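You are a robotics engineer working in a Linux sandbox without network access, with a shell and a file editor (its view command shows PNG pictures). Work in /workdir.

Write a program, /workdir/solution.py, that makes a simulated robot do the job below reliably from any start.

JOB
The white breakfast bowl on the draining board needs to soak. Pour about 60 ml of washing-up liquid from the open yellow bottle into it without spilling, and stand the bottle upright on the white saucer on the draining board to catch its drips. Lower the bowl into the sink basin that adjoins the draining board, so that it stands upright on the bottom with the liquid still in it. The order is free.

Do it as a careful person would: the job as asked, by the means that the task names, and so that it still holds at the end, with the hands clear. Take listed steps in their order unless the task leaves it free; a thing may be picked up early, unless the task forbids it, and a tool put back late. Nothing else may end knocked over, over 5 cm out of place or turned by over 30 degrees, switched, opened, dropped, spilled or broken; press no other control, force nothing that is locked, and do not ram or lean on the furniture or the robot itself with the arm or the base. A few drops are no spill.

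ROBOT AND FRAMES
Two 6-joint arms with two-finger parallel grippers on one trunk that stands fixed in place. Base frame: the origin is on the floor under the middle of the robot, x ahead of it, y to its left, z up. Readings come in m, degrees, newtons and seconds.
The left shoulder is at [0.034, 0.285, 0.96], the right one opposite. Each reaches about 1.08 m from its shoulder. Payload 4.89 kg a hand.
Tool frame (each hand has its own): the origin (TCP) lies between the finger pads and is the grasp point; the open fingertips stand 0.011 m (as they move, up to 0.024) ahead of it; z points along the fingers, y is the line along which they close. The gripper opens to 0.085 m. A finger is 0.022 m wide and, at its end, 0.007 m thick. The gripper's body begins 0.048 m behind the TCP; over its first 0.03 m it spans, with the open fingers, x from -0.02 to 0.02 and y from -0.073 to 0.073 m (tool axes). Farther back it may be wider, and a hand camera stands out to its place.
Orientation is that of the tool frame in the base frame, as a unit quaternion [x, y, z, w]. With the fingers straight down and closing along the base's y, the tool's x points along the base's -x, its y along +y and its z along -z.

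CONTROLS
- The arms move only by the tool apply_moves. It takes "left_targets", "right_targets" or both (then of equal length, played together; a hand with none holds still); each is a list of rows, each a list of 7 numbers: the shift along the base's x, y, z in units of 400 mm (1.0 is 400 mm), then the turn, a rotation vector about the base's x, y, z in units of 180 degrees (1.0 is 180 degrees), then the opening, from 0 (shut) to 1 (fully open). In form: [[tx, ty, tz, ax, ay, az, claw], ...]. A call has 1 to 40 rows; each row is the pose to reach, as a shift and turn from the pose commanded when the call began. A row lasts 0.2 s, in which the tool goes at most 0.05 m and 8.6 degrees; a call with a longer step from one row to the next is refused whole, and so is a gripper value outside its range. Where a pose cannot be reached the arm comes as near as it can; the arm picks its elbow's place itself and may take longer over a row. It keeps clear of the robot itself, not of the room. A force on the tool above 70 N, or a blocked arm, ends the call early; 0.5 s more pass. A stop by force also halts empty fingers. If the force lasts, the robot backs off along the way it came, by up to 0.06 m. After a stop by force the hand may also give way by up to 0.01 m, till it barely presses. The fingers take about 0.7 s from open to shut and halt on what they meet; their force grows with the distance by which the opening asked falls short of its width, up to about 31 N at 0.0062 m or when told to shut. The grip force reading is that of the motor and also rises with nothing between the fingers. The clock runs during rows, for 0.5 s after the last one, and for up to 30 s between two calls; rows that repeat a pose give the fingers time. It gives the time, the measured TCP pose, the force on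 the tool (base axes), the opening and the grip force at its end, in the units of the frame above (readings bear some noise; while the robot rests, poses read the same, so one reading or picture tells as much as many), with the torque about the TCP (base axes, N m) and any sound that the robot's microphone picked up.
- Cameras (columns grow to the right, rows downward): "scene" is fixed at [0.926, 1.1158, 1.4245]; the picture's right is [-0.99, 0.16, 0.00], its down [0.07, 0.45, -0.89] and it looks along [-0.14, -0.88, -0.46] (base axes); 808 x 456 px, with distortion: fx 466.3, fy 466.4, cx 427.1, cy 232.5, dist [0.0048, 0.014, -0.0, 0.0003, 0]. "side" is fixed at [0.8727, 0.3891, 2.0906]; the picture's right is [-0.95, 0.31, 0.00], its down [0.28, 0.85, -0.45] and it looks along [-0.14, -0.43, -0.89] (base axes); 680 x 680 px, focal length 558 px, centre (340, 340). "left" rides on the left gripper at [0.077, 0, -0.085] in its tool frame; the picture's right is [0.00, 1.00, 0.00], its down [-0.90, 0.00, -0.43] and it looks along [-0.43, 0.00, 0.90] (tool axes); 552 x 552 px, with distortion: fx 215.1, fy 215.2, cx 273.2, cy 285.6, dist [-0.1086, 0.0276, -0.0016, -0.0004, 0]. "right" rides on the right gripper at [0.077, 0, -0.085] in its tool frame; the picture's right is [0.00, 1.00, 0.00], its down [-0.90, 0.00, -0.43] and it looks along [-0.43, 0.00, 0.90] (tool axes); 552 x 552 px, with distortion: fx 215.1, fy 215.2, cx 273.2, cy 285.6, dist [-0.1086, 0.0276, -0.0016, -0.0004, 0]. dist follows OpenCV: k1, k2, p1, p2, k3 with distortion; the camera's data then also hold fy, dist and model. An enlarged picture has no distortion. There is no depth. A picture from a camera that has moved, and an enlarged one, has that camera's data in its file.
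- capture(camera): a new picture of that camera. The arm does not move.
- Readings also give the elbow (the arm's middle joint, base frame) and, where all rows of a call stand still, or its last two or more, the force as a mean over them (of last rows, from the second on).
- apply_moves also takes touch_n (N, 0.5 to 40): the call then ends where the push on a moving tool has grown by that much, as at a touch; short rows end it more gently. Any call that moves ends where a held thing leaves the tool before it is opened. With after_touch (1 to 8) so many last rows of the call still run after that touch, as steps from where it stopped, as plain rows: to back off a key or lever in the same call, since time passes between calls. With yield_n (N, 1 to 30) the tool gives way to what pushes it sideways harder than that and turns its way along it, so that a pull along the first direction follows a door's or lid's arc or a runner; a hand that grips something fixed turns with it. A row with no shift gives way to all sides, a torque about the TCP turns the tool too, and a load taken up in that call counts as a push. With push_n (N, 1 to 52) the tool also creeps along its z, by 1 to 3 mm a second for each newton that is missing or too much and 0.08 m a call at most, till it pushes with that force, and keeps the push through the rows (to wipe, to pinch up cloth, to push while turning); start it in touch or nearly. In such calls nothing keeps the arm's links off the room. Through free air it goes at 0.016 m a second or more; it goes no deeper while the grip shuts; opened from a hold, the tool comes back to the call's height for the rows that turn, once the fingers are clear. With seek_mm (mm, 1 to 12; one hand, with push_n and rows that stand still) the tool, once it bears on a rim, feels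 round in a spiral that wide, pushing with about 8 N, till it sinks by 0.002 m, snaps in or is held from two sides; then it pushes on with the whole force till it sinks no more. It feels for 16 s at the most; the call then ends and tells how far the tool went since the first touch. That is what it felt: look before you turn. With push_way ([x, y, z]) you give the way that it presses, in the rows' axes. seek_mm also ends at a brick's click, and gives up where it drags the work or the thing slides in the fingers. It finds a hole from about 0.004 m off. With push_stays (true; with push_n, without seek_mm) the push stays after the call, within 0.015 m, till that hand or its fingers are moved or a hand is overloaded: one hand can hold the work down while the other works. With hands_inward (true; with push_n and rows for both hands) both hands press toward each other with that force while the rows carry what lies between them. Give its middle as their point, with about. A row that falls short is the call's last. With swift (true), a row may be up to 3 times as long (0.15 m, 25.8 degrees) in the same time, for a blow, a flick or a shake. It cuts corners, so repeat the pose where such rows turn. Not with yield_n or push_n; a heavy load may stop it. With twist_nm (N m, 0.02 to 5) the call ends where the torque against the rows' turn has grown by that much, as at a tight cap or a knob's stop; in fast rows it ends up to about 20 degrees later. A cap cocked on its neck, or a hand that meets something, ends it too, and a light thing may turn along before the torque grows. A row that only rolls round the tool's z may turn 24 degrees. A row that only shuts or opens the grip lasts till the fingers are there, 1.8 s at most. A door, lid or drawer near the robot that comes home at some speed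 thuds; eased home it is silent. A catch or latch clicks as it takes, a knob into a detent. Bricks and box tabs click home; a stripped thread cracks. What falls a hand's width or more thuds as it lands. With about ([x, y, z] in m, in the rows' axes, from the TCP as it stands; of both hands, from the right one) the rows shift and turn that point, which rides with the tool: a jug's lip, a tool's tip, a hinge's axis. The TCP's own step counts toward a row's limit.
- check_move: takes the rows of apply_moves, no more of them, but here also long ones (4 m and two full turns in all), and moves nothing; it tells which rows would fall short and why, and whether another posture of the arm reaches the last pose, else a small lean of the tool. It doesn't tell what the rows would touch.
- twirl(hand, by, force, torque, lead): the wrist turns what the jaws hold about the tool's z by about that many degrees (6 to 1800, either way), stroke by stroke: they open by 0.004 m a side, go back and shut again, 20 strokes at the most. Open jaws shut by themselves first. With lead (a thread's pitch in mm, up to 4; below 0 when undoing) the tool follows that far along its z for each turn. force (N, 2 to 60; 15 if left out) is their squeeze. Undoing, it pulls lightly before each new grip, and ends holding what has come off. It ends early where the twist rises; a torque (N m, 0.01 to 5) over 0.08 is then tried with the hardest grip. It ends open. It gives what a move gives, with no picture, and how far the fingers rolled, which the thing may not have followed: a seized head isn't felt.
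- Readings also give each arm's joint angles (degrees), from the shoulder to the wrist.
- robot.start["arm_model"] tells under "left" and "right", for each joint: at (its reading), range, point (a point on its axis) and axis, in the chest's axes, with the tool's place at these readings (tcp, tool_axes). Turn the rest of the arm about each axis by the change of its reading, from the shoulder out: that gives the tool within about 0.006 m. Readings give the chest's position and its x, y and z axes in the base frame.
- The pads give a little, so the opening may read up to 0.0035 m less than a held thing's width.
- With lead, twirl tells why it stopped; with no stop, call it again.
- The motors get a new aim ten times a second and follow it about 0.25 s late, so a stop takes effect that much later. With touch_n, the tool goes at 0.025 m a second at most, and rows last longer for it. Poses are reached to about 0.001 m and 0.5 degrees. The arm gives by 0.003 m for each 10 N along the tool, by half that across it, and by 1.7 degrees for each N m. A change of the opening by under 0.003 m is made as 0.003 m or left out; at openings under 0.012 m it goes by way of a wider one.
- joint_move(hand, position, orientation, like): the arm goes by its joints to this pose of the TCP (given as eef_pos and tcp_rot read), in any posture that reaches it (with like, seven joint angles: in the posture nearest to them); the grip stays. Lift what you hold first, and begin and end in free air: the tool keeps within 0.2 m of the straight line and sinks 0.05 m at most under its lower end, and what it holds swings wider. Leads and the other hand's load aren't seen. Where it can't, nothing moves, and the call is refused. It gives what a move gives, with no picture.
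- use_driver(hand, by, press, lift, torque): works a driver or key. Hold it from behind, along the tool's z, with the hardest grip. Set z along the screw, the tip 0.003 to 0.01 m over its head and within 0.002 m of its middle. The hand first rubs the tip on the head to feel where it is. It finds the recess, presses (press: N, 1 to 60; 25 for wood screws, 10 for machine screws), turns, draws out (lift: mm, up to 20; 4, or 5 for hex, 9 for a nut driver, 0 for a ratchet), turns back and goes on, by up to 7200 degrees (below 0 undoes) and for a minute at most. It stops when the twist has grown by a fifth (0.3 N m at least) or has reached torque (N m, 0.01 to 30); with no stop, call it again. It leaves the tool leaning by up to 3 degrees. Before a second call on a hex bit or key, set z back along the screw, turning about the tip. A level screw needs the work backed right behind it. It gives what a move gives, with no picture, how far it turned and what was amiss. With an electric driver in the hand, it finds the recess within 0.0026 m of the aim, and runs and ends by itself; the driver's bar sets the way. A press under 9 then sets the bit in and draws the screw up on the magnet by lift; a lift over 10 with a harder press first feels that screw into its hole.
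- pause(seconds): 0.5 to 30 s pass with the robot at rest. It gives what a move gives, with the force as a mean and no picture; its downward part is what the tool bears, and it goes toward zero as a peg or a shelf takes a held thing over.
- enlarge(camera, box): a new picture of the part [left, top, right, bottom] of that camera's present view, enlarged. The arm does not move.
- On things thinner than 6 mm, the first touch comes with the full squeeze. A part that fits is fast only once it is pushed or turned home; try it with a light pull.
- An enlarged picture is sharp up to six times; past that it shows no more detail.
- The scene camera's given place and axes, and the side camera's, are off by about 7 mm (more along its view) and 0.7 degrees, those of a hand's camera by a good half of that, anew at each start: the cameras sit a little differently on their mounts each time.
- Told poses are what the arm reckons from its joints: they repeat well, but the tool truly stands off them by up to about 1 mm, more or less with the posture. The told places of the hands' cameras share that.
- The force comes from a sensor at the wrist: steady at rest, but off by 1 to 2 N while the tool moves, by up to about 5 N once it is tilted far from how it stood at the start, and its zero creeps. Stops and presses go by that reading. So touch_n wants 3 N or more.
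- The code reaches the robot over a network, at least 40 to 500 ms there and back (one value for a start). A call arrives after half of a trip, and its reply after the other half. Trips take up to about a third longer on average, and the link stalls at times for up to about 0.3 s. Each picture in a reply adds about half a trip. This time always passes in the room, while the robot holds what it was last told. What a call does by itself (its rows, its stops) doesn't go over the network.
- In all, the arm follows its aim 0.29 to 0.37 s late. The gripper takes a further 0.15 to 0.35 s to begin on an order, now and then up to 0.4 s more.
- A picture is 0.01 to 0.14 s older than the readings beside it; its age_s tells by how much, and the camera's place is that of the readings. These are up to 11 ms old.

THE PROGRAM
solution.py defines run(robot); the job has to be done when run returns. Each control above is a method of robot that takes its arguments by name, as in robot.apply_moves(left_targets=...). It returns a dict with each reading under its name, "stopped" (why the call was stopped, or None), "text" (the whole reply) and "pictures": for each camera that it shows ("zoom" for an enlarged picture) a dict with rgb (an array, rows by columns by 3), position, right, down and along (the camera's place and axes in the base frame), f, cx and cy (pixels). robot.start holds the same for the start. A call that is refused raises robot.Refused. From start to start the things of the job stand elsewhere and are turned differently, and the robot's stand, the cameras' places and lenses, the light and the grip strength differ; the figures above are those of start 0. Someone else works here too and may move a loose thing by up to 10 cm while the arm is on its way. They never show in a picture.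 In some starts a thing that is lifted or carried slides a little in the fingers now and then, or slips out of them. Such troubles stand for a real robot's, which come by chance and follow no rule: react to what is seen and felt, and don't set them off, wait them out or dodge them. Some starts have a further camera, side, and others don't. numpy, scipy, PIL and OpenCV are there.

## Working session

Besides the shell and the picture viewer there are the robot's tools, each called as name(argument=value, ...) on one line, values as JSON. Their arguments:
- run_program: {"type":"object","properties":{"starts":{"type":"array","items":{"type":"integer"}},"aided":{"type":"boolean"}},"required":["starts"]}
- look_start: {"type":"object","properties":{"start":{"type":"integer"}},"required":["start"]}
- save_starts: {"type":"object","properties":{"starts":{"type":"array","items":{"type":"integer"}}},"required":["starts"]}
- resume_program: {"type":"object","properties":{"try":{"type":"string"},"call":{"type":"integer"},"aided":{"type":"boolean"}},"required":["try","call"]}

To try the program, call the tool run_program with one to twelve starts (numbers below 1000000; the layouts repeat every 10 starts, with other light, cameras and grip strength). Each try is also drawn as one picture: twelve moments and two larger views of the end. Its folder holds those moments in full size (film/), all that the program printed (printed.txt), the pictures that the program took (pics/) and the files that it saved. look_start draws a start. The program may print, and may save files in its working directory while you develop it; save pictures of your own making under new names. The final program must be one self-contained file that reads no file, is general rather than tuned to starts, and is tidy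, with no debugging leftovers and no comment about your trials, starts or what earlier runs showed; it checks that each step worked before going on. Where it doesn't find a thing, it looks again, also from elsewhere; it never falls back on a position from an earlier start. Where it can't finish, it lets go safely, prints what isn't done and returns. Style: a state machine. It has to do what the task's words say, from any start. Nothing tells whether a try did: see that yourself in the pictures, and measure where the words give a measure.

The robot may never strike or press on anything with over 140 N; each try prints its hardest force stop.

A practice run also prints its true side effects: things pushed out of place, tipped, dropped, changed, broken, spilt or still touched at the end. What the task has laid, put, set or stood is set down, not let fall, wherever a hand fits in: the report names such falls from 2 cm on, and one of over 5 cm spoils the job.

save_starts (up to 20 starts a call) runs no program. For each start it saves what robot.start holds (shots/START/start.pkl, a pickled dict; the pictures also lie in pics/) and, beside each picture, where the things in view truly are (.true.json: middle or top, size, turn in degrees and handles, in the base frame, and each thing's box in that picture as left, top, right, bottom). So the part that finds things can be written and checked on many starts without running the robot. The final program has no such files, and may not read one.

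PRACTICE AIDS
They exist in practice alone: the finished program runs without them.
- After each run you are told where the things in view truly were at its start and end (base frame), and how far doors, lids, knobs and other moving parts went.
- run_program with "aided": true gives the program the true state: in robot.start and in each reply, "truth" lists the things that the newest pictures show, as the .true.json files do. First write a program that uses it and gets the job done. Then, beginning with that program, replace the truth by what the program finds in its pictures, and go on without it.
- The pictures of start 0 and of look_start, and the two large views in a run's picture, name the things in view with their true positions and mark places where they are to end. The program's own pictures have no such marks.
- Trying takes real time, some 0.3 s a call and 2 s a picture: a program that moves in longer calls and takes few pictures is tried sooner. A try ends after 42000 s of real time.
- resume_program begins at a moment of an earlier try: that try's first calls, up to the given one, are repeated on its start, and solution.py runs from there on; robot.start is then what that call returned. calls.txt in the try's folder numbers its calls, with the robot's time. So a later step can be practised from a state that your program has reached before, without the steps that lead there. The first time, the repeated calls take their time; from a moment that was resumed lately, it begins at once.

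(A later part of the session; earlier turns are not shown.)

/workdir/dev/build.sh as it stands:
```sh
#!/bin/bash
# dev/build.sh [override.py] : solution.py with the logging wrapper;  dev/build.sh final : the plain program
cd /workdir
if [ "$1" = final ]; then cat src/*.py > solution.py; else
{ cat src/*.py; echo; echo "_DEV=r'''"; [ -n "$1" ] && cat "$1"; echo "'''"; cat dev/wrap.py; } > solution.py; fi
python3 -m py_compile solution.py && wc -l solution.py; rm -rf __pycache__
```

```bash
cd /workdir && dev/build.sh final && wc solution.py && sed -n 1,330p solution.py
```

```text
1120 solution.py
 1120  5976 52143 solution.py
"""Pour washing-up liquid into the bowl, stand the bottle on the saucer and lower the bowl into the basin."""

import itertools
from dataclasses import dataclass, replace
from typing import Callable

import cv2
import numpy as np
from scipy.ndimage import map_coordinates
from scipy.optimize import least_squares
from scipy.spatial.transform import Rotation

# The robot (m, s); the gripper's parts and its camera are given in the tool frame.
LEFT_BASE, RIGHT_BASE = np.array([0.06, 0.42, 0.96]), np.array([0.06, -0.42, 0.96])
ROW_TIME, ROW_SHIFT, MOST_ROWS = 0.2, 0.4, 40
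OPEN = 0.085
CAMERA_PLACE, CAMERA_TILT = np.array([0.077, 0.0, -0.085]), 25.4
LINK_HOLES = np.array([[0.0176, side * y, z] for side in (-1, 1) for y, z in ((0.0305, -0.0573), (0.0247, -0.0641))])

# The make of the things (m).
COUNTER_HEIGHT = 0.88
BASIN_DEPTH, DRAIN_RADIUS = 0.32, 0.023
BASIN_TOP, BASIN_FLOOR = [(-0.2485, -0.297), (0.24, 0.302)], [(-0.237, -0.302), (0.251, 0.294)]  # corners, from the drain
BOTTLE_RADIUS, BOTTLE_HEIGHT, NECK_RADIUS = 0.039, 0.298, 0.0135
BOTTLE_PROFILE = ((0.0, 0.19, 0.222, 0.226, 0.23, 0.234, 0.238, 0.272, BOTTLE_HEIGHT),  # heights, and the radii there
                  (BOTTLE_RADIUS, 0.0387, 0.0382, 0.038, 0.0374, 0.0362, 0.0344, NECK_RADIUS, NECK_RADIUS))
BOWL_RADIUS, BOWL_HEIGHT, BOWL_SLOPE = 0.0678, 0.064, 0.594
FLOOR_RADIUS, FLOOR_HEIGHT = 0.032, 0.0083  # the bowl's inner floor
FILM_DEPTH, GAUGE_DEPTH = 0.0025, 0.0145
SAUCER_RADIUS, SAUCER_HEIGHT, SAUCER_FLOOR = 0.068, 0.016, 0.008


# ---------------------------------------------------------------- geometry

UP = np.array([0.0, 0.0, 1.0])


def unit(v):
    v = np.asarray(v, float)
    return v / np.linalg.norm(v, axis=-1, keepdims=True)


def level(v):
    """The horizontal part of v, as a unit vector."""
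    return unit([v[0], v[1], 0.0])


def heading(degrees):
    return np.array([np.cos(np.radians(degrees)), np.sin(np.radians(degrees)), 0.0])


def turn(axis, degrees):
    return Rotation.from_rotvec(unit(axis) * np.radians(degrees)).as_matrix()


def angle_between(a, b):
    return float(np.degrees(np.arccos(np.clip(unit(a) @ unit(b), -1, 1))))


def axes_from(z, x):
    """Rotation matrix with the given z axis, its x axis as near to x as can be."""
    z = unit(z)
    x = unit(np.asarray(x, float) - z * np.dot(x, z))
    return np.column_stack([x, np.cross(z, x), z])


@dataclass
class Pose:
    p: np.ndarray
    R: np.ndarray

    def __matmul__(self, other):
        return Pose(self.p + self.R @ other.p, self.R @ other.R)

    def inverse(self):
        return Pose(-self.R.T @ self.p, self.R.T)

    def carry(self, points):
        return np.asarray(points, float) @ self.R.T + self.p

    def shifted(self, by):
        return Pose(self.p + np.asarray(by, float), self.R)

    def nudged(self, d):
        """Shifted by d[:3] and turned by the rotation vector d[3:], both in its own axes."""
        return self @ Pose(np.asarray(d[:3]), Rotation.from_rotvec(d[3:6]).as_matrix())

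    def toward(self, other, share):
        spin = Rotation.from_matrix(other.R @ self.R.T).as_rotvec()
        return Pose(self.p + share * (other.p - self.p), Rotation.from_rotvec(share * spin).as_matrix() @ self.R)

    def gap(self, other):
        """Distance (m) and angle (degrees) to another pose."""
        spin = Rotation.from_matrix(other.R @ self.R.T).magnitude()
        return float(np.linalg.norm(other.p - self.p)), float(np.degrees(spin))

    @property
    def axis(self):
        return self.R[:, 2]


def lean(pose):
    """Degrees by which a thing's axis is off the vertical."""
    return angle_between(pose.axis, UP)


def apart(a, b):
    """The horizontal distance between two points."""
    return float(np.hypot(a[0] - b[0], a[1] - b[1]))


def eased(share):
    """From 0 to 1 with a soft start and stop."""
    return share ** 2 * (3 - 2 * share)


def standing_at(point):
    return Pose(np.asarray(point, float), np.eye(3))


def ring(radius, height=0.0, count=72):
    """Points on a level circle round the origin, and their outward directions."""
    a = np.linspace(0, 2 * np.pi, count, endpoint=False)
    outward = np.column_stack([np.cos(a), np.sin(a), np.zeros(count)])
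    return outward * np.reshape(radius, (-1, 1)) + height * UP, outward


# ---------------------------------------------------------------- pictures

class View:
    """A picture together with the place and lens of its camera."""

    def __init__(self, picture, tool=None, mount=None, opening=OPEN):
        self.rgb = np.asarray(picture["rgb"], np.float32)
        self.focal = np.array([picture["f"], picture.get("fy", picture["f"])], float)
        self.centre = np.array([picture["cx"], picture["cy"]], float) - 0.5
        self.lens = np.array(picture.get("dist", np.zeros(5)), float)
        self.eye = Pose(np.array(picture["position"], float),
                        np.column_stack([picture["right"], picture["down"], picture["along"]]).astype(float))
        self.tool, self.opening = tool, opening
        if mount is not None:
            self.eye = tool @ mount @ tool.inverse() @ self.eye
        self._maps = {}

    def project(self, points):
        local = (np.asarray(points, float) - self.eye.p) @ self.eye.R
        depth = local[..., 2]
        x, y = (np.clip(local[..., i] / np.maximum(depth, 1e-3), -4, 4) for i in (0, 1))
        k1, k2, p1, p2, k3 = self.lens
        r2 = x * x + y * y
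        gain = 1 + r2 * (k1 + r2 * (k2 + r2 * k3))
        pixels = np.stack([x * gain + 2 * p1 * x * y + p2 * (r2 + 2 * x * x),
                           y * gain + p1 * (r2 + 2 * y * y) + 2 * p2 * x * y], -1) * self.focal + self.centre
        return np.where(depth[..., None] > 1e-3, pixels, -1e3)

    def shows(self, points):
        """Which points lie inside the picture and not behind the camera's own gripper."""
        points = np.asarray(points, float)
        pixels = self.project(points)
        seen = np.all((pixels > 2) & (pixels < np.array(self.rgb.shape[1::-1]) - 3), -1)
        if self.tool is not None:
            into_tool = self.tool.inverse()
            eye, local = into_tool.carry(self.eye.p), into_tool.carry(points)
            gap, stretch = self.opening / 2, 0.013 * np.sqrt(max(0.0, 1 - self.opening / OPEN))
            for height in (0.019, 0.0, -0.012):
                share = (eye[0] - height) / np.maximum(eye[0] - local[..., 0], 1e-6)
                hit = eye + share[..., None] * (local - eye)
                across, ahead = np.abs(hit[..., 1]) - gap, hit[..., 2] - stretch
                finger = (across > -0.0035) & (across < 0.0155 - 0.8 * ahead) & (ahead < 0.015)
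                link = (across > -0.0125) & (across < 0.05) & (ahead < -0.028)
                seen &= ~((finger | link | (ahead < -0.045)) & (share < 1))
        return seen

    def pixel_size(self, point):
        """Metres to a pixel at that point."""
        return float(np.linalg.norm(point - self.eye.p) / self.focal[0])

    def map(self, feature):
        if feature not in self._maps:
            self._maps[feature] = feature(cv2.GaussianBlur(self.rgb, (0, 0), 0.7) + 6).astype(np.float32)
        return self._maps[feature]

    def sample(self, feature, pixels):
        image = self.map(feature)
        flat = np.asarray(pixels).reshape(-1, 2)
        return map_coordinates(image, flat[:, ::-1].T, order=1, mode="nearest").reshape(pixels.shape[:-1])

    def at(self, feature, points):
        return self.sample(feature, self.project(points))


def brightness(rgb):
    return np.log(rgb.mean(-1))


def darkness(rgb):
    return -brightness(rgb)


def whiteness(rgb):
    return np.log(rgb.min(-1))


def yellowness(rgb):
    red, green, blue = np.moveaxis(np.log(rgb), -1, 0)
    return green - blue - 2.0 * np.maximum(red - green, -0.05)


def blueness(rgb):
    return np.log(rgb[..., 2] / rgb[..., 0])


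def redness(rgb):
    return rgb[..., 0]


def dark_spots(rgb):
    shade = brightness(rgb)
    return cv2.GaussianBlur(shade, (0, 0), 6) - cv2.GaussianBlur(shade, (0, 0), 2.5)


def softened(residuals):
    """Residuals whose squares grow only slowly for outliers."""
    return np.sign(residuals) * np.sqrt(np.log1p(residuals * residuals))


def trace_edges(view, feature, points, outward, reach, least):
    """Near each outline point, the place where the feature falls most steeply on the way out.

    Gives the pixels found, the picture's normals there, and which of them are clear edges."""
    pixels = view.project(points)
    sideways = unit(np.cross(points - view.eye.p, outward))
    tangent = unit(view.project(points + 1e-4 * sideways) - pixels + 1e-12)
    normal = tangent[:, ::-1] * [1, -1]
    normal *= np.sign(np.sum((view.project(points + 1e-4 * outward) - pixels) * normal, 1))[:, None]
    half = max(2.5, reach / view.pixel_size(points.mean(0)))
    steps = np.arange(-half - 1.5, half + 1.51, 0.5)
    profile = sum(view.sample(feature, (pixels + along * tangent)[:, None] + steps[:, None] * normal[:, None])
                  for along in (-1, 0, 1)) / 3
    fall = profile[:, :-4] - profile[:, 4:]
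    best = 1 + np.argmax(fall[:, 1:-1] * (1 - 0.4 * (steps[3:-3] / half) ** 2), 1)
    before, peak, after = (fall[np.arange(len(best)), best + k] for k in (-1, 0, 1))
    fine = np.clip(0.25 * (before - after) / np.minimum(before - 2 * peak + after, -1e-6), -0.5, 0.5)
    found = pixels + (steps[best + 2] + fine)[:, None] * normal
    return found, normal, (peak > least) & view.shows(points)


def pad_outline():
    """The edges of the light side faces of the open pads, in the tool frame."""
    points, outward = [], []
    for side in (-1, 1):
        for z in np.linspace(-0.023, 0.004, 10):
            points += [[0.011, side * 0.0441, z], [0.011, side * 0.0496, z]]
            outward += [[0, -side, 0], [0, side, 0]]
        for y in (0.0457, 0.0468, 0.048):
            points.append([0.011, side * y, -0.0266])
            outward.append([0, 0, -1])
    return np.array(points), np.array(outward, float)


def calibrate_mount(picture, tool):
    """How a hand camera truly sits, from where the open gripper's pads and link holes show in its picture.

    Gives the correction in the tool frame, or None where the fingers are not recognised."""
    view = View(picture)
    told = view.eye = tool.inverse() @ view.eye
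    pads, outward = pad_outline()
    steps = np.arange(-0.016, 0.0161, 0.001)
    shifts = np.stack(np.meshgrid(steps, steps, steps), -1).reshape(-1, 1, 3)
    score = np.clip(view.at(dark_spots, LINK_HOLES - shifts) / 0.12, -1, 1).mean(1)
    shifts = shifts[np.argsort(-score)[:1500]]
    stripes = view.at(brightness, pads - 0.0015 * outward - shifts) - view.at(brightness, pads + 0.0015 * outward - shifts)
    score = np.sort(score)[::-1][:1500] + np.clip(stripes / 0.3, -1, 1).mean(1)
    if score.max() < 1.1:
        return None
    leeway = np.array([0.0025, 0.0025, 0.005, 0.004, 0.004, 0.004])
    change = np.concatenate([shifts[score.argmax(), 0] @ told.R, np.zeros(3)]) / leeway
    window = np.stack(np.meshgrid(np.arange(-7, 8), np.arange(-7, 8)), -1).reshape(-1, 2)
    for _ in range(2):
        view.eye = told.nudged(change * leeway)
        around = view.project(LINK_HOLES)[:, None] + window
        weight = view.sample(dark_spots, around)
        weight = np.maximum(weight - 0.5 * weight.max(1, keepdims=True), 1e-9)
        holes = np.sum(around * weight[..., None], 1) / weight.sum(1, keepdims=True)
        found, normal, clear = trace_edges(view, brightness, pads, outward, 0.0015, 0.08)

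        def misses(scaled):
            view.eye = told.nudged(scaled * leeway)
            edges = np.sum((view.project(pads) - found) * normal, 1)[clear]
            return np.concatenate([softened(np.r_[(view.project(LINK_HOLES) - holes).ravel(), edges] / 0.7), scaled])

        change = least_squares(misses, change, diff_step=1e-4).x
    return told.nudged(change * leeway) @ told.inverse()


# ---------------------------------------------------------------- things
# Each thing has a frame of its own: the origin in the middle of its foot, z up along its axis.

def bottle_radius(height):
    return np.interp(height, *BOTTLE_PROFILE, left=0.0, right=0.0)


def bowl_radius(height):
    return BOWL_RADIUS - BOWL_SLOPE * (BOWL_HEIGHT - height)


def flank(eye, radius, heights):
    """Outline points and normals of a round side whose radius is a function of the height, seen from the eye."""
    slopes = (radius(heights + 0.001) - radius(heights - 0.001)) / 0.002
    cosines = (radius(heights) + slopes * (eye[2] - heights)) / max(np.hypot(eye[0], eye[1]), 1e-9)
    heights, slopes, cosines = (np.tile(values[np.abs(cosines) < 1], 2)[:, None] for values in (heights, slopes, cosines))
    bearings = np.arctan2(eye[1], eye[0]) + np.repeat([-1, 1], len(heights) // 2)[:, None] * np.arccos(cosines)
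    radial = np.hstack([np.cos(bearings), np.sin(bearings), 0 * bearings])
    return np.array([radius(heights) * radial + heights * UP, unit(radial - slopes * UP)])


def brim(eye, height, radius, slope, facing, count):
    """Outline points and normals of the top (facing 1) or bottom (facing -1) edge of a round side."""
    points, radial = ring(radius, height, count)
    side = radial - slope * UP
    side_faces, end_faces = np.sum(side * (eye - points), 1), facing * (eye[2] - height)
    outward = unit(abs(end_faces) * side + np.abs(side_faces)[:, None] * facing * UP + 1e-12)
    return np.array([points, outward])[:, side_faces * end_faces < 0]


def bottle_outline(eye):
    """Left out are the label, the collar, and what is seen against or hidden by the bottle itself."""
    heights = np.r_[0.012:0.043:0.0075, 0.195:0.264:0.004, 0.279:0.295:0.005]
    outline = np.concatenate([brim(eye, 0.003, BOTTLE_RADIUS - 0.002, 0.0, -1, 20), flank(eye, bottle_radius, heights),
                              brim(eye, BOTTLE_HEIGHT, NECK_RADIUS, 0.0, 1, 20)], 1)
```

```bash
cd /workdir && sed -n 330,720p solution.py
```

```text
                              brim(eye, BOTTLE_HEIGHT, NECK_RADIUS, 0.0, 1, 20)], 1)
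    beside = outline[0] + 0.004 * outline[1]
    sights = beside + np.linspace(-0.2, 0.2, 81)[:, None, None] * unit(beside - eye)
    return outline[:, np.all(np.hypot(sights[..., 0], sights[..., 1]) > bottle_radius(sights[..., 2]), 0)]


def bowl_outline(eye):
    return np.concatenate([brim(eye, BOWL_HEIGHT, BOWL_RADIUS, BOWL_SLOPE, 1, 72),
                           flank(eye, bowl_radius, np.linspace(0.022, 0.056, 6))], 1)


def saucer_outline(eye):
    return brim(eye, SAUCER_HEIGHT, SAUCER_RADIUS, 1e3, 1, 60)


def basin_outline(eye):
    """The dark walls' upper edge, their lower edge round the light floor, and the drain's dark side."""
    points, outward = [], []
    for corners, height, facing in ((BASIN_TOP, BASIN_DEPTH, 1), (BASIN_FLOOR, 0.0, -1)):
        low, high = np.column_stack([corners, [height, height]])
        for across, side, count in ((0, -1, 9), (0, 1, 9), (1, -1, 4), (1, 1, 9)):
            edge = low + np.linspace(0.1, 0.9, count)[:, None] * (high - low)
            edge[:, across] = (low if side < 0 else high)[across]
            points += list(edge)
            outward += [facing * side * np.eye(3)[across]] * count
    drain = np.array(ring(DRAIN_RADIUS, 0.0, 24))
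    return np.concatenate([[points, outward], drain[:, drain[1] @ level(eye) < 0.5]], 1)


@dataclass(frozen=True)
class Shape:
    outline: Callable  # from the eye's place to outline points and normals, all in the thing's frame
    feature: Callable  # a quality of the pixels that falls on the way out over the outline
    contrast: float  # a plain fall of that quality
    margin: float  # how far the outline may be off while searching, m
    pivot: float  # the height of the point that is best known when the thing leans, m
    leeway: tuple  # the expected error of a rough place (m) and lean (radians)


BOTTLE = Shape(bottle_outline, yellowness, 0.3, 0.014, 0.18, (0.02, 0.02, 0.003, 0.06, 0.06, 0))
BOWL = Shape(bowl_outline, whiteness, 0.4, 0.008, BOWL_HEIGHT, (0.02, 0.02, 0.002, 0.03, 0.03, 0))
SAUCER = Shape(saucer_outline, whiteness, 0.4, 0.007, SAUCER_HEIGHT, (0.02, 0.02, 0.0015, 0.03, 0.03, 0))
BASIN = Shape(basin_outline, darkness, 0.5, 0.02, BASIN_DEPTH, (0.03, 0.03, 0.004, 0, 0, 0.03))


@dataclass
class Fit:
    pose: Pose
    support: float  # the share of the visible outline that lies on edges
    visible: float  # the share of the outline that the best view shows

    @property
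    def sound(self):
        return self.support > 0.5 and self.visible > 0.35


def fit_outline(shape, views, guess, pivot=None):
    """Move a thing's pose from its guess till the outline that it casts lies on the pictures' edges.

    The shape's leeway counts in the pivot's axes."""
    leeway, pivot = np.array(shape.leeway, float), pivot or standing_at(shape.pivot * UP)

    def moved(scaled):
        return (guess @ pivot).nudged(scaled * leeway) @ pivot.inverse()

    def misses(scaled):
        trial = moved(scaled)
        return np.concatenate([np.sum((view.project(trial.carry(points)) - found) * normal, 1) / slack
                               for view, points, found, normal, slack in edges])

    change = np.zeros(6)
    for span in shape.margin * np.array([1.2, 0.7, 0.35, 0.15]):
        pose, edges, shown = moved(change), [], []
        for view in views:
            points, outward = shape.outline(pose.inverse().carry(view.eye.p))
            found, normal, clear = trace_edges(view, shape.feature, pose.carry(points), outward @ pose.R.T,
                                               max(span, 0.002), 0.2 * shape.contrast)
            slack = max(0.6, max(0.2 * span, 0.0004) / view.pixel_size(pose.carry(pivot.p)))
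            edges.append((view, points[clear], found[clear], normal[clear], slack))
            shown.append(view.shows(pose.carry(points)))
        change = least_squares(lambda scaled: np.concatenate([softened(misses(scaled)), scaled]),
                               change, max_nfev=12, xtol=1e-3, ftol=1e-3, diff_step=1e-4).x
    support = np.sum(np.abs(misses(change)) < 2.5) / max(1, sum(np.sum(seen) for seen in shown))
    return Fit(moved(change), float(support), max(float(np.mean(seen)) for seen in shown))


def likeness(shape, views, pose, shifts):
    """For each shift of the pose, how well the pictures show the thing's outline at about that place."""
    score = 0.0
    for view in views:
        points, outward = shape.outline(pose.inverse().carry(view.eye.p))
        points, step = pose.carry(points) + shifts[:, None], shape.margin * outward @ pose.R.T
        fall = view.at(shape.feature, points - step) - view.at(shape.feature, points + step)
        score += np.sum(np.clip(fall / shape.contrast, -0.5, 1) * view.shows(points), 1) / max(1, len(step))
    return score


def likely_places(shape, views, middle, half):
    """The places within half (x, y) of the middle where the pictures best show the thing, upright."""
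    steps = np.arange(-3.5, 4) * shape.margin
    cell = np.stack(np.meshgrid(steps, steps, [0.0]), -1).reshape(-1, 3)
    counts = np.ceil(np.asarray(half) / (4 * shape.margin)).astype(int)
    centres = [middle + np.append((index - (counts - 1) / 2) * 8 * shape.margin, 0.0) for index in np.ndindex(*counts)]
    places = np.concatenate([centre + cell for centre in centres])
    scores = np.concatenate([likeness(shape, views, standing_at(centre), cell) for centre in centres])
    for _ in range(4):
        best = places[scores.argmax()]
        yield best
        scores[np.linalg.norm(places - best, axis=1) < 4 * shape.margin] = -np.inf


def grid(*axes):
    return np.array(list(itertools.product(*axes)), float)


@dataclass(frozen=True)
class Grip:
    """How a thing is meant to sit between the pads, and how it can give way there; all in the tool frame."""
    hold: Pose
    slides: np.ndarray  # shifts to search through, m
    swings: np.ndarray  # turns to search through, as rotation vectors in degrees
    leeway: tuple  # the expected error of a pose from that search, m and radians


def fit_in_hand(shape, grip, views, tool, expected):
    """Fit a held thing, both from where it is expected and from where the pictures best show it."""
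    choices = []
    for swing in grip.swings:
        swung = tool.nudged(np.r_[0, 0, 0, np.radians(swing)])
        pose, shifts = swung @ grip.hold, grip.slides @ swung.R.T
        scores = likeness(replace(shape, margin=0.35 * shape.margin), views, pose, shifts)
        choices.append((scores.max(), pose.shifted(shifts[scores.argmax()])))
    guesses = expected, max(choices, key=lambda choice: choice[0])[1]
    fits = [fit_outline(replace(shape, leeway=grip.leeway), views, guess, guess.inverse() @ tool) for guess in guesses]
    return max(fits, key=lambda fit: fit.support)


def locate(shape, views, middle, half):
    """The pose of a standing thing in that area, or None."""
    fits = [fit_outline(shape, views, standing_at(place)) for place in likely_places(shape, views, middle, half)]
    fits = [fit for fit in fits if fit.sound and fit.support > 0.6 and lean(fit.pose) < 10]
    return max(fits, key=lambda fit: fit.support * min(fit.visible, 0.8)) if fits else None


class Setback(Exception):
    """A step did not work out."""


@dataclass
class Thing:
    name: str
    shape: Shape
    pose: Pose = None

    def find(self, views, area):
        fit = locate(self.shape, views, *area)
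        if fit is None:
            raise Setback(f"the {self.name} is not to be seen")
        self.pose = fit.pose

    def confirm(self, views):
        """Refine the pose from new pictures, in which the thing must still be where it was."""
        fit = fit_outline(self.shape, views, self.pose)
        middle = self.shape.pivot * UP
        if not fit.sound or np.linalg.norm(fit.pose.carry(middle) - self.pose.carry(middle)) > 0.016:
            raise Setback(f"the {self.name} is not where it was")
        self.pose = fit.pose


# ---------------------------------------------------------------- liquid

def bowl_volume(depth):
    """Millilitres in the bowl at that depth (m)."""
    top = FLOOR_RADIUS + BOWL_SLOPE * depth
    return 1e6 * np.pi * depth * (FLOOR_RADIUS ** 2 + FLOOR_RADIUS * top + top ** 2) / 3


def liquid_in_bowl(view, bowl):
    """Millilitres in the bowl, from the width of the blue pool between its sloping walls."""
    floor = bowl.carry(FLOOR_HEIGHT * UP)
    dry = np.median(view.at(blueness, bowl.carry(ring(BOWL_RADIUS - 0.007, BOWL_HEIGHT - 0.007)[0])))
    disc = np.concatenate([ring(FLOOR_RADIUS * np.sqrt(share), 0.0, 24)[0] for share in np.arange(0.03, 0.8, 0.06)])
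    wet = np.mean(view.at(blueness, floor + disc) > dry + 0.2)
    if wet < 0.8:
        return wet * bowl_volume(FILM_DEPTH)
    spokes, radii = ring(1.0, 0.0, 48)[0], np.arange(0.02, 0.063, 0.00025)
    red = view.at(redness, floor + GAUGE_DEPTH * UP + radii[:, None, None] * spokes)
    shore = radii[3:-3][np.argmax(red[6:] + red[5:-1] - red[1:-5] - red[:-6], 0), None] * spokes[:, :2]
    circle = np.array([0.0, 0.0, np.median(np.linalg.norm(shore, axis=1))])
    for slack in (0.002, 0.0005):
        circle = least_squares(lambda c: softened((np.linalg.norm(shore - c[:2], axis=1) - c[2]) / slack),
                               circle, x_scale=0.001, max_nfev=10).x
    over_floor = view.eye.p[2] - floor[2]
    over_gauge = over_floor - GAUGE_DEPTH
    depth = (circle[2] * over_floor - FLOOR_RADIUS * over_gauge) / (circle[2] + BOWL_SLOPE * over_gauge)
    return bowl_volume(max(depth, FILM_DEPTH))


def brimming_tilt(weight):
    """The tilt (degrees) at which the liquid would reach the lip, were all the bottle's weight (N) liquid."""
    across, height = np.meshgrid(np.arange(-0.04, 0.04, 0.001), np.arange(0.0005, BOTTLE_HEIGHT, 0.001))
    millilitres = 2 * np.sqrt(np.maximum((bottle_radius(height) - 0.0008) ** 2 - across ** 2, 0))
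    tilts = np.radians(np.arange(92, 30, -2))
    below_lip = [millilitres[(height - BOTTLE_HEIGHT) * np.cos(tilt) + (across + NECK_RADIUS) * np.sin(tilt) < 0].sum()
                 for tilt in tilts]
    return float(np.degrees(np.interp(weight / 0.00981, below_lip, tilts)))


def measure_bowl(arm, bowl, view):
    """Millilitres in the standing bowl, from an enlargement of the arm's present view."""
    bowl.confirm([view])
    pixels = view.project(bowl.pose.carry(ring(BOWL_RADIUS + 0.01, BOWL_HEIGHT)[0]))
    middle, half = (pixels.min(0) + pixels.max(0)) / 2, np.ptp(pixels, axis=0).max() / 2
    view = arm.zoom(np.clip(np.r_[middle - half, middle + half], 0, len(view.rgb)).astype(int).tolist())
    bowl.confirm([view])
    return liquid_in_bowl(view, bowl.pose)


# ---------------------------------------------------------------- the plan (m, degrees, ml)

WANTED, ENOUGH, TOLERANCE = 60.0, 57.5, 12.0
LARGEST_DOSE = 15.0
DOSE_RATE = 7.5  # ml that a dip gives for each degree past the brink, the tilt at which the liquid begins to run
BRINK_RATE = 43.0  # ml poured that move the brink on by one degree
BRINK_RANGE = (2.0, 10.0)  # where the brink may lie, in degrees past the brimming tilt
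LEARNING = 0.6  # the share of a dip's miss that corrects the brink
DIP_DEPTH = 12.0
DIP_RISE = np.r_[eased(np.arange(1, 7) / 6), 1, 1, 1]  # row by row, the share of the way to a dip's peak
DIP_RETURN = np.array([0.35, 0.8, 1, 1, 1])  # and of the way back
MOST_SETBACKS = 15

BOARD_AREA = np.array([0.89, -0.25, COUNTER_HEIGHT]), (0.3, 0.45)  # middle and half size of a search
BASIN_AREA = np.array([0.9, 0.35, COUNTER_HEIGHT - BASIN_DEPTH]), (0.2, 0.25)
BASIN_LOOKOUT = np.array([0.72, 0.50, 1.26]), np.array([0.86, 0.30, 0.88]), [0, -1, 0]  # camera, target, top
BOARD_LOOKOUT = np.array([0.70, 0.16, 1.34]), np.array([0.85, -0.20, 0.90]), [0, -1, 0.5]
RIGHT_LOOKOUT = Pose(np.array([0.54, -0.40, 1.21]), axes_from(heading(8) - 0.21 * UP, UP))
GAUGE_LOOKOUT, BOTTOM_LOOKOUT = np.array([-0.02, 0.09, 0.22]), np.array([-0.02, 0.10, 0.56])  # from the bowl
SIDESTEPS = np.array([[0.0, 0.0, 0.0], [-0.03, -0.10, 0.02], [-0.02, 0.09, -0.04]])  # for looking again

WRIST_DOWN = Pose(np.array([0.40, -0.62, 1.24]), axes_from(-UP, [-1, 0, 0]))
WRIST_LEVEL = Pose(np.array([0.54, -0.42, 1.23]), axes_from([1, 0, 0], UP))
WRIST_UNDERSLUNG = [-34, -27, 0, 118, 0, -56, 0]  # joint angles that leave the wrist free to roll for pouring
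RIGHT_PARKED = RIGHT_LOOKOUT.shifted([-0.02, -0.18, 0.0])

NEAREST_REACH = 0.45  # of the level hand, from its arm's base
GRIP_HEIGHT = 0.155  # over the bottle's foot
CARRY_HEIGHT, BOWL_CARRY_HEIGHT, HAND_HEIGHT = COUNTER_HEIGHT + np.array([0.047, 0.022, 0.115])
BODY_GRIP = Grip(hold=Pose(np.array([-GRIP_HEIGHT, 0.0, 0.0]), axes_from([1, 0, 0], [0, 0, 1])),
                 slides=grid(np.arange(-0.09, 0.04, 0.005), [0], [-0.008, 0, 0.008]),
                 swings=grid([0], range(-36, 37, 2), [0]),
                 leeway=(0.012, 0.004, 0.006, 0, 0.05, 0.05))
RIM_GRIP = Grip(hold=Pose(np.array([0.0596, 0.0, 0.0516]), axes_from([-0.446, 0, -0.895], [0, 1, 0])).inverse(),
                slides=grid([-0.004, 0, 0.004], [0], np.arange(-0.004, 0.035, 0.002)),
                swings=grid(range(-12, 13, 3), range(-20, 21, 4), [0]),
                leeway=(0.004, 0.001, 0.006, 0.05, 0.05, 0.02))
RIM_CLAW, RIM_SLIDE = 0.45, 0.03  # the opening round the bowl's wall; how far that may slide and still be held
LEAST_WEIGHT = 1.2  # N, of a bottle or bowl that hangs in the hand
BASIN_SPOT, BASIN_SIDE = np.array([-0.09, -0.07, 0.0]), 42  # place and grip side where the forearm clears the basin
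BASIN_SLANT = np.array([-0.14, 0.0, 1.0])  # the way in and out leans toward the robot, to stay within reach
TOUCH = 3.0  # N
PASSING = 0.14  # between the middles of a carried and a standing thing


# ---------------------------------------------------------------- arms

class Arm:
    """One arm with its gripper and its camera."""

    def __init__(self, robot, side):
        self.robot, self.side = robot, side
        self.mount = None  # the correction to the camera's told place
        self.load = self.hold = None  # the thing in the hand, and its pose in the tool frame
        self.home = None  # where that thing was taken from
        self.claw, self.unladen = 1.0, 0.0
        self.note(robot.start)

    def note(self, reply):
        spin = Rotation.from_quat(reply[f"{self.side}_tcp_rot"])
        self.pose = Pose(np.array(reply[f"{self.side}_eef_pos"], float), spin.as_matrix())
        self.opening = reply[f"{self.side}_opening"]
        if self.load:
            self.load.pose = self.pose @ self.hold
        return reply

    def targets(self, poses):
        rows = [np.r_[(pose.p - self.pose.p) / ROW_SHIFT,
                      Rotation.from_matrix(pose.R @ self.pose.R.T).as_rotvec() / np.pi, self.claw] for pose in poses]
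        return {f"{self.side}_targets": np.array(rows).tolist()}

    def reaches(self, pose):
        return "every row is in reach" in self.robot.check_move(**self.targets([pose]))["text"]

    def play(self, poses, **limits):
        """Go through the poses, one a row."""
        stopped = self.note(self.robot.apply_moves(**self.targets(poses), **limits))["stopped"]
        if stopped:
            raise Setback(stopped)

    def move(self, *way, speed=0.15, spin=28.0, **limits):
        """Follow the poses with a soft start and stop, at a mean speed in m or degrees a second."""
        poses = [self.pose, *way]
        gaps = np.array([a.gap(b) for a, b in zip(poses, way)])
        rows = np.r_[0, np.cumsum(np.max(gaps / [speed, spin], 1) / ROW_TIME + 1e-6)]
        legs = int(np.ceil(rows[-1] / (MOST_ROWS - 3)))
        share = np.r_[np.linspace(0, 1, int(rows[-1] / legs) + 2)[1:], 1, 1]
        for leg in range(legs):
            places = np.interp((leg + eased(share)) * rows[-1] / legs, rows, np.arange(len(poses)))
            starts = np.minimum(places.astype(int), len(way) - 1)
            self.play([poses[i].toward(poses[i + 1], place - i) for i, place in zip(starts, places)], **limits)
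        distance, angle = self.pose.gap(way[-1])
        if distance > 0.01 or angle > 4:
            raise Setback(f"the {self.side} hand does not get where it should")

    def swing(self, pose, posture):
        """Go to the pose by the joints, in the posture nearest to the given joint angles."""
        self.note(self.robot.joint_move(hand=self.side, position=pose.p.tolist(), like=posture,
                                        orientation=Rotation.from_matrix(pose.R).as_quat().tolist()))

    def tool_for(self, load_pose):
        return load_pose @ self.hold.inverse()

    def carry(self, *way, speed=0.1, spin=22.0, **limits):
        """Move the held thing through these poses."""
        self.move(*map(self.tool_for, way), speed=speed, spin=spin, **limits)

    def touch_down(self, height):
        """Lower the held thing till it bears on something, which is expected at that height.

        An early touch is tried again, since a slide in the fingers feels the same."""
        for _ in range(3):
            start = self.pose
            drops = np.arange(0.003, max(self.load.pose.p[2] - height, 0) + 0.015, 0.003)
            rows = [start.shifted(-drop * UP) for drop in drops[:MOST_ROWS]]
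            if not self.note(self.robot.apply_moves(**self.targets(rows), touch_n=TOUCH))["stopped"]:
                raise Setback(f"the {self.load.name} comes down on nothing")
            if self.load.pose.p[2] < height + 0.006 or start.p[2] - self.pose.p[2] < 0.004:
                break

    def grip(self, claw):
        self.claw = claw
        self.play([self.pose] * 3)

    def shut(self):
        """Zero the weighing while the hand is still empty, and shut it."""
        self.unladen = self.rest(0.5)
        self.grip(0.0)

    def weigh(self):
        return self.rest(1.0) - self.unladen

    def take(self, thing, hold):
        self.load, self.hold = thing, hold
        thing.pose = self.pose @ hold

    def let_go(self, claw):
        self.load = self.hold = None
        self.grip(claw)

    def rest(self, seconds):
        """Wait; gives the mean downward force on the tool."""
        return -self.note(self.robot.pause(seconds=seconds))[f"{self.side}_mean force"][2]

    def look(self):
        picture = self.robot.capture(camera=self.side)["pictures"][self.side]
        if self.mount is None and self.opening > OPEN - 0.001:
            self.mount = calibrate_mount(picture, self.pose)
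        return View(picture, self.pose, self.mount, self.opening)

    def zoom(self, box):
        picture = self.robot.enlarge(camera=self.side, box=box)["pictures"]["zoom"]
        return View(picture, self.pose, self.mount, self.opening)

    def look_from(self, place, target, top):
        """Take a picture of the target from that place, with its upper edge toward top."""
        axes = axes_from(target - place, top) @ turn([0, 1, 0], CAMERA_TILT - 12)
        self.move(Pose(place - axes @ CAMERA_PLACE, axes))
        return self.look()


def route(start, goal, obstacle, clearance):
    """Poses on the straight way from start to goal, pushed aside where that passes too near the obstacle."""
    way = [start.toward(goal, share) for share in np.linspace(0, 1, 100)]
    offsets = [(pose.p - obstacle) * [1, 1, 0] for pose in way]
    return [pose.shifted(unit(offset) * max(0.0, clearance - np.linalg.norm(offset)))
            for pose, offset in zip(way, offsets)] + [goal]


def upright(place, height, ahead):
    """A thing standing over that place with its foot at that height and its x axis toward ahead."""
    return Pose(np.array([place[0], place[1], height]), axes_from(UP, ahead))
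```

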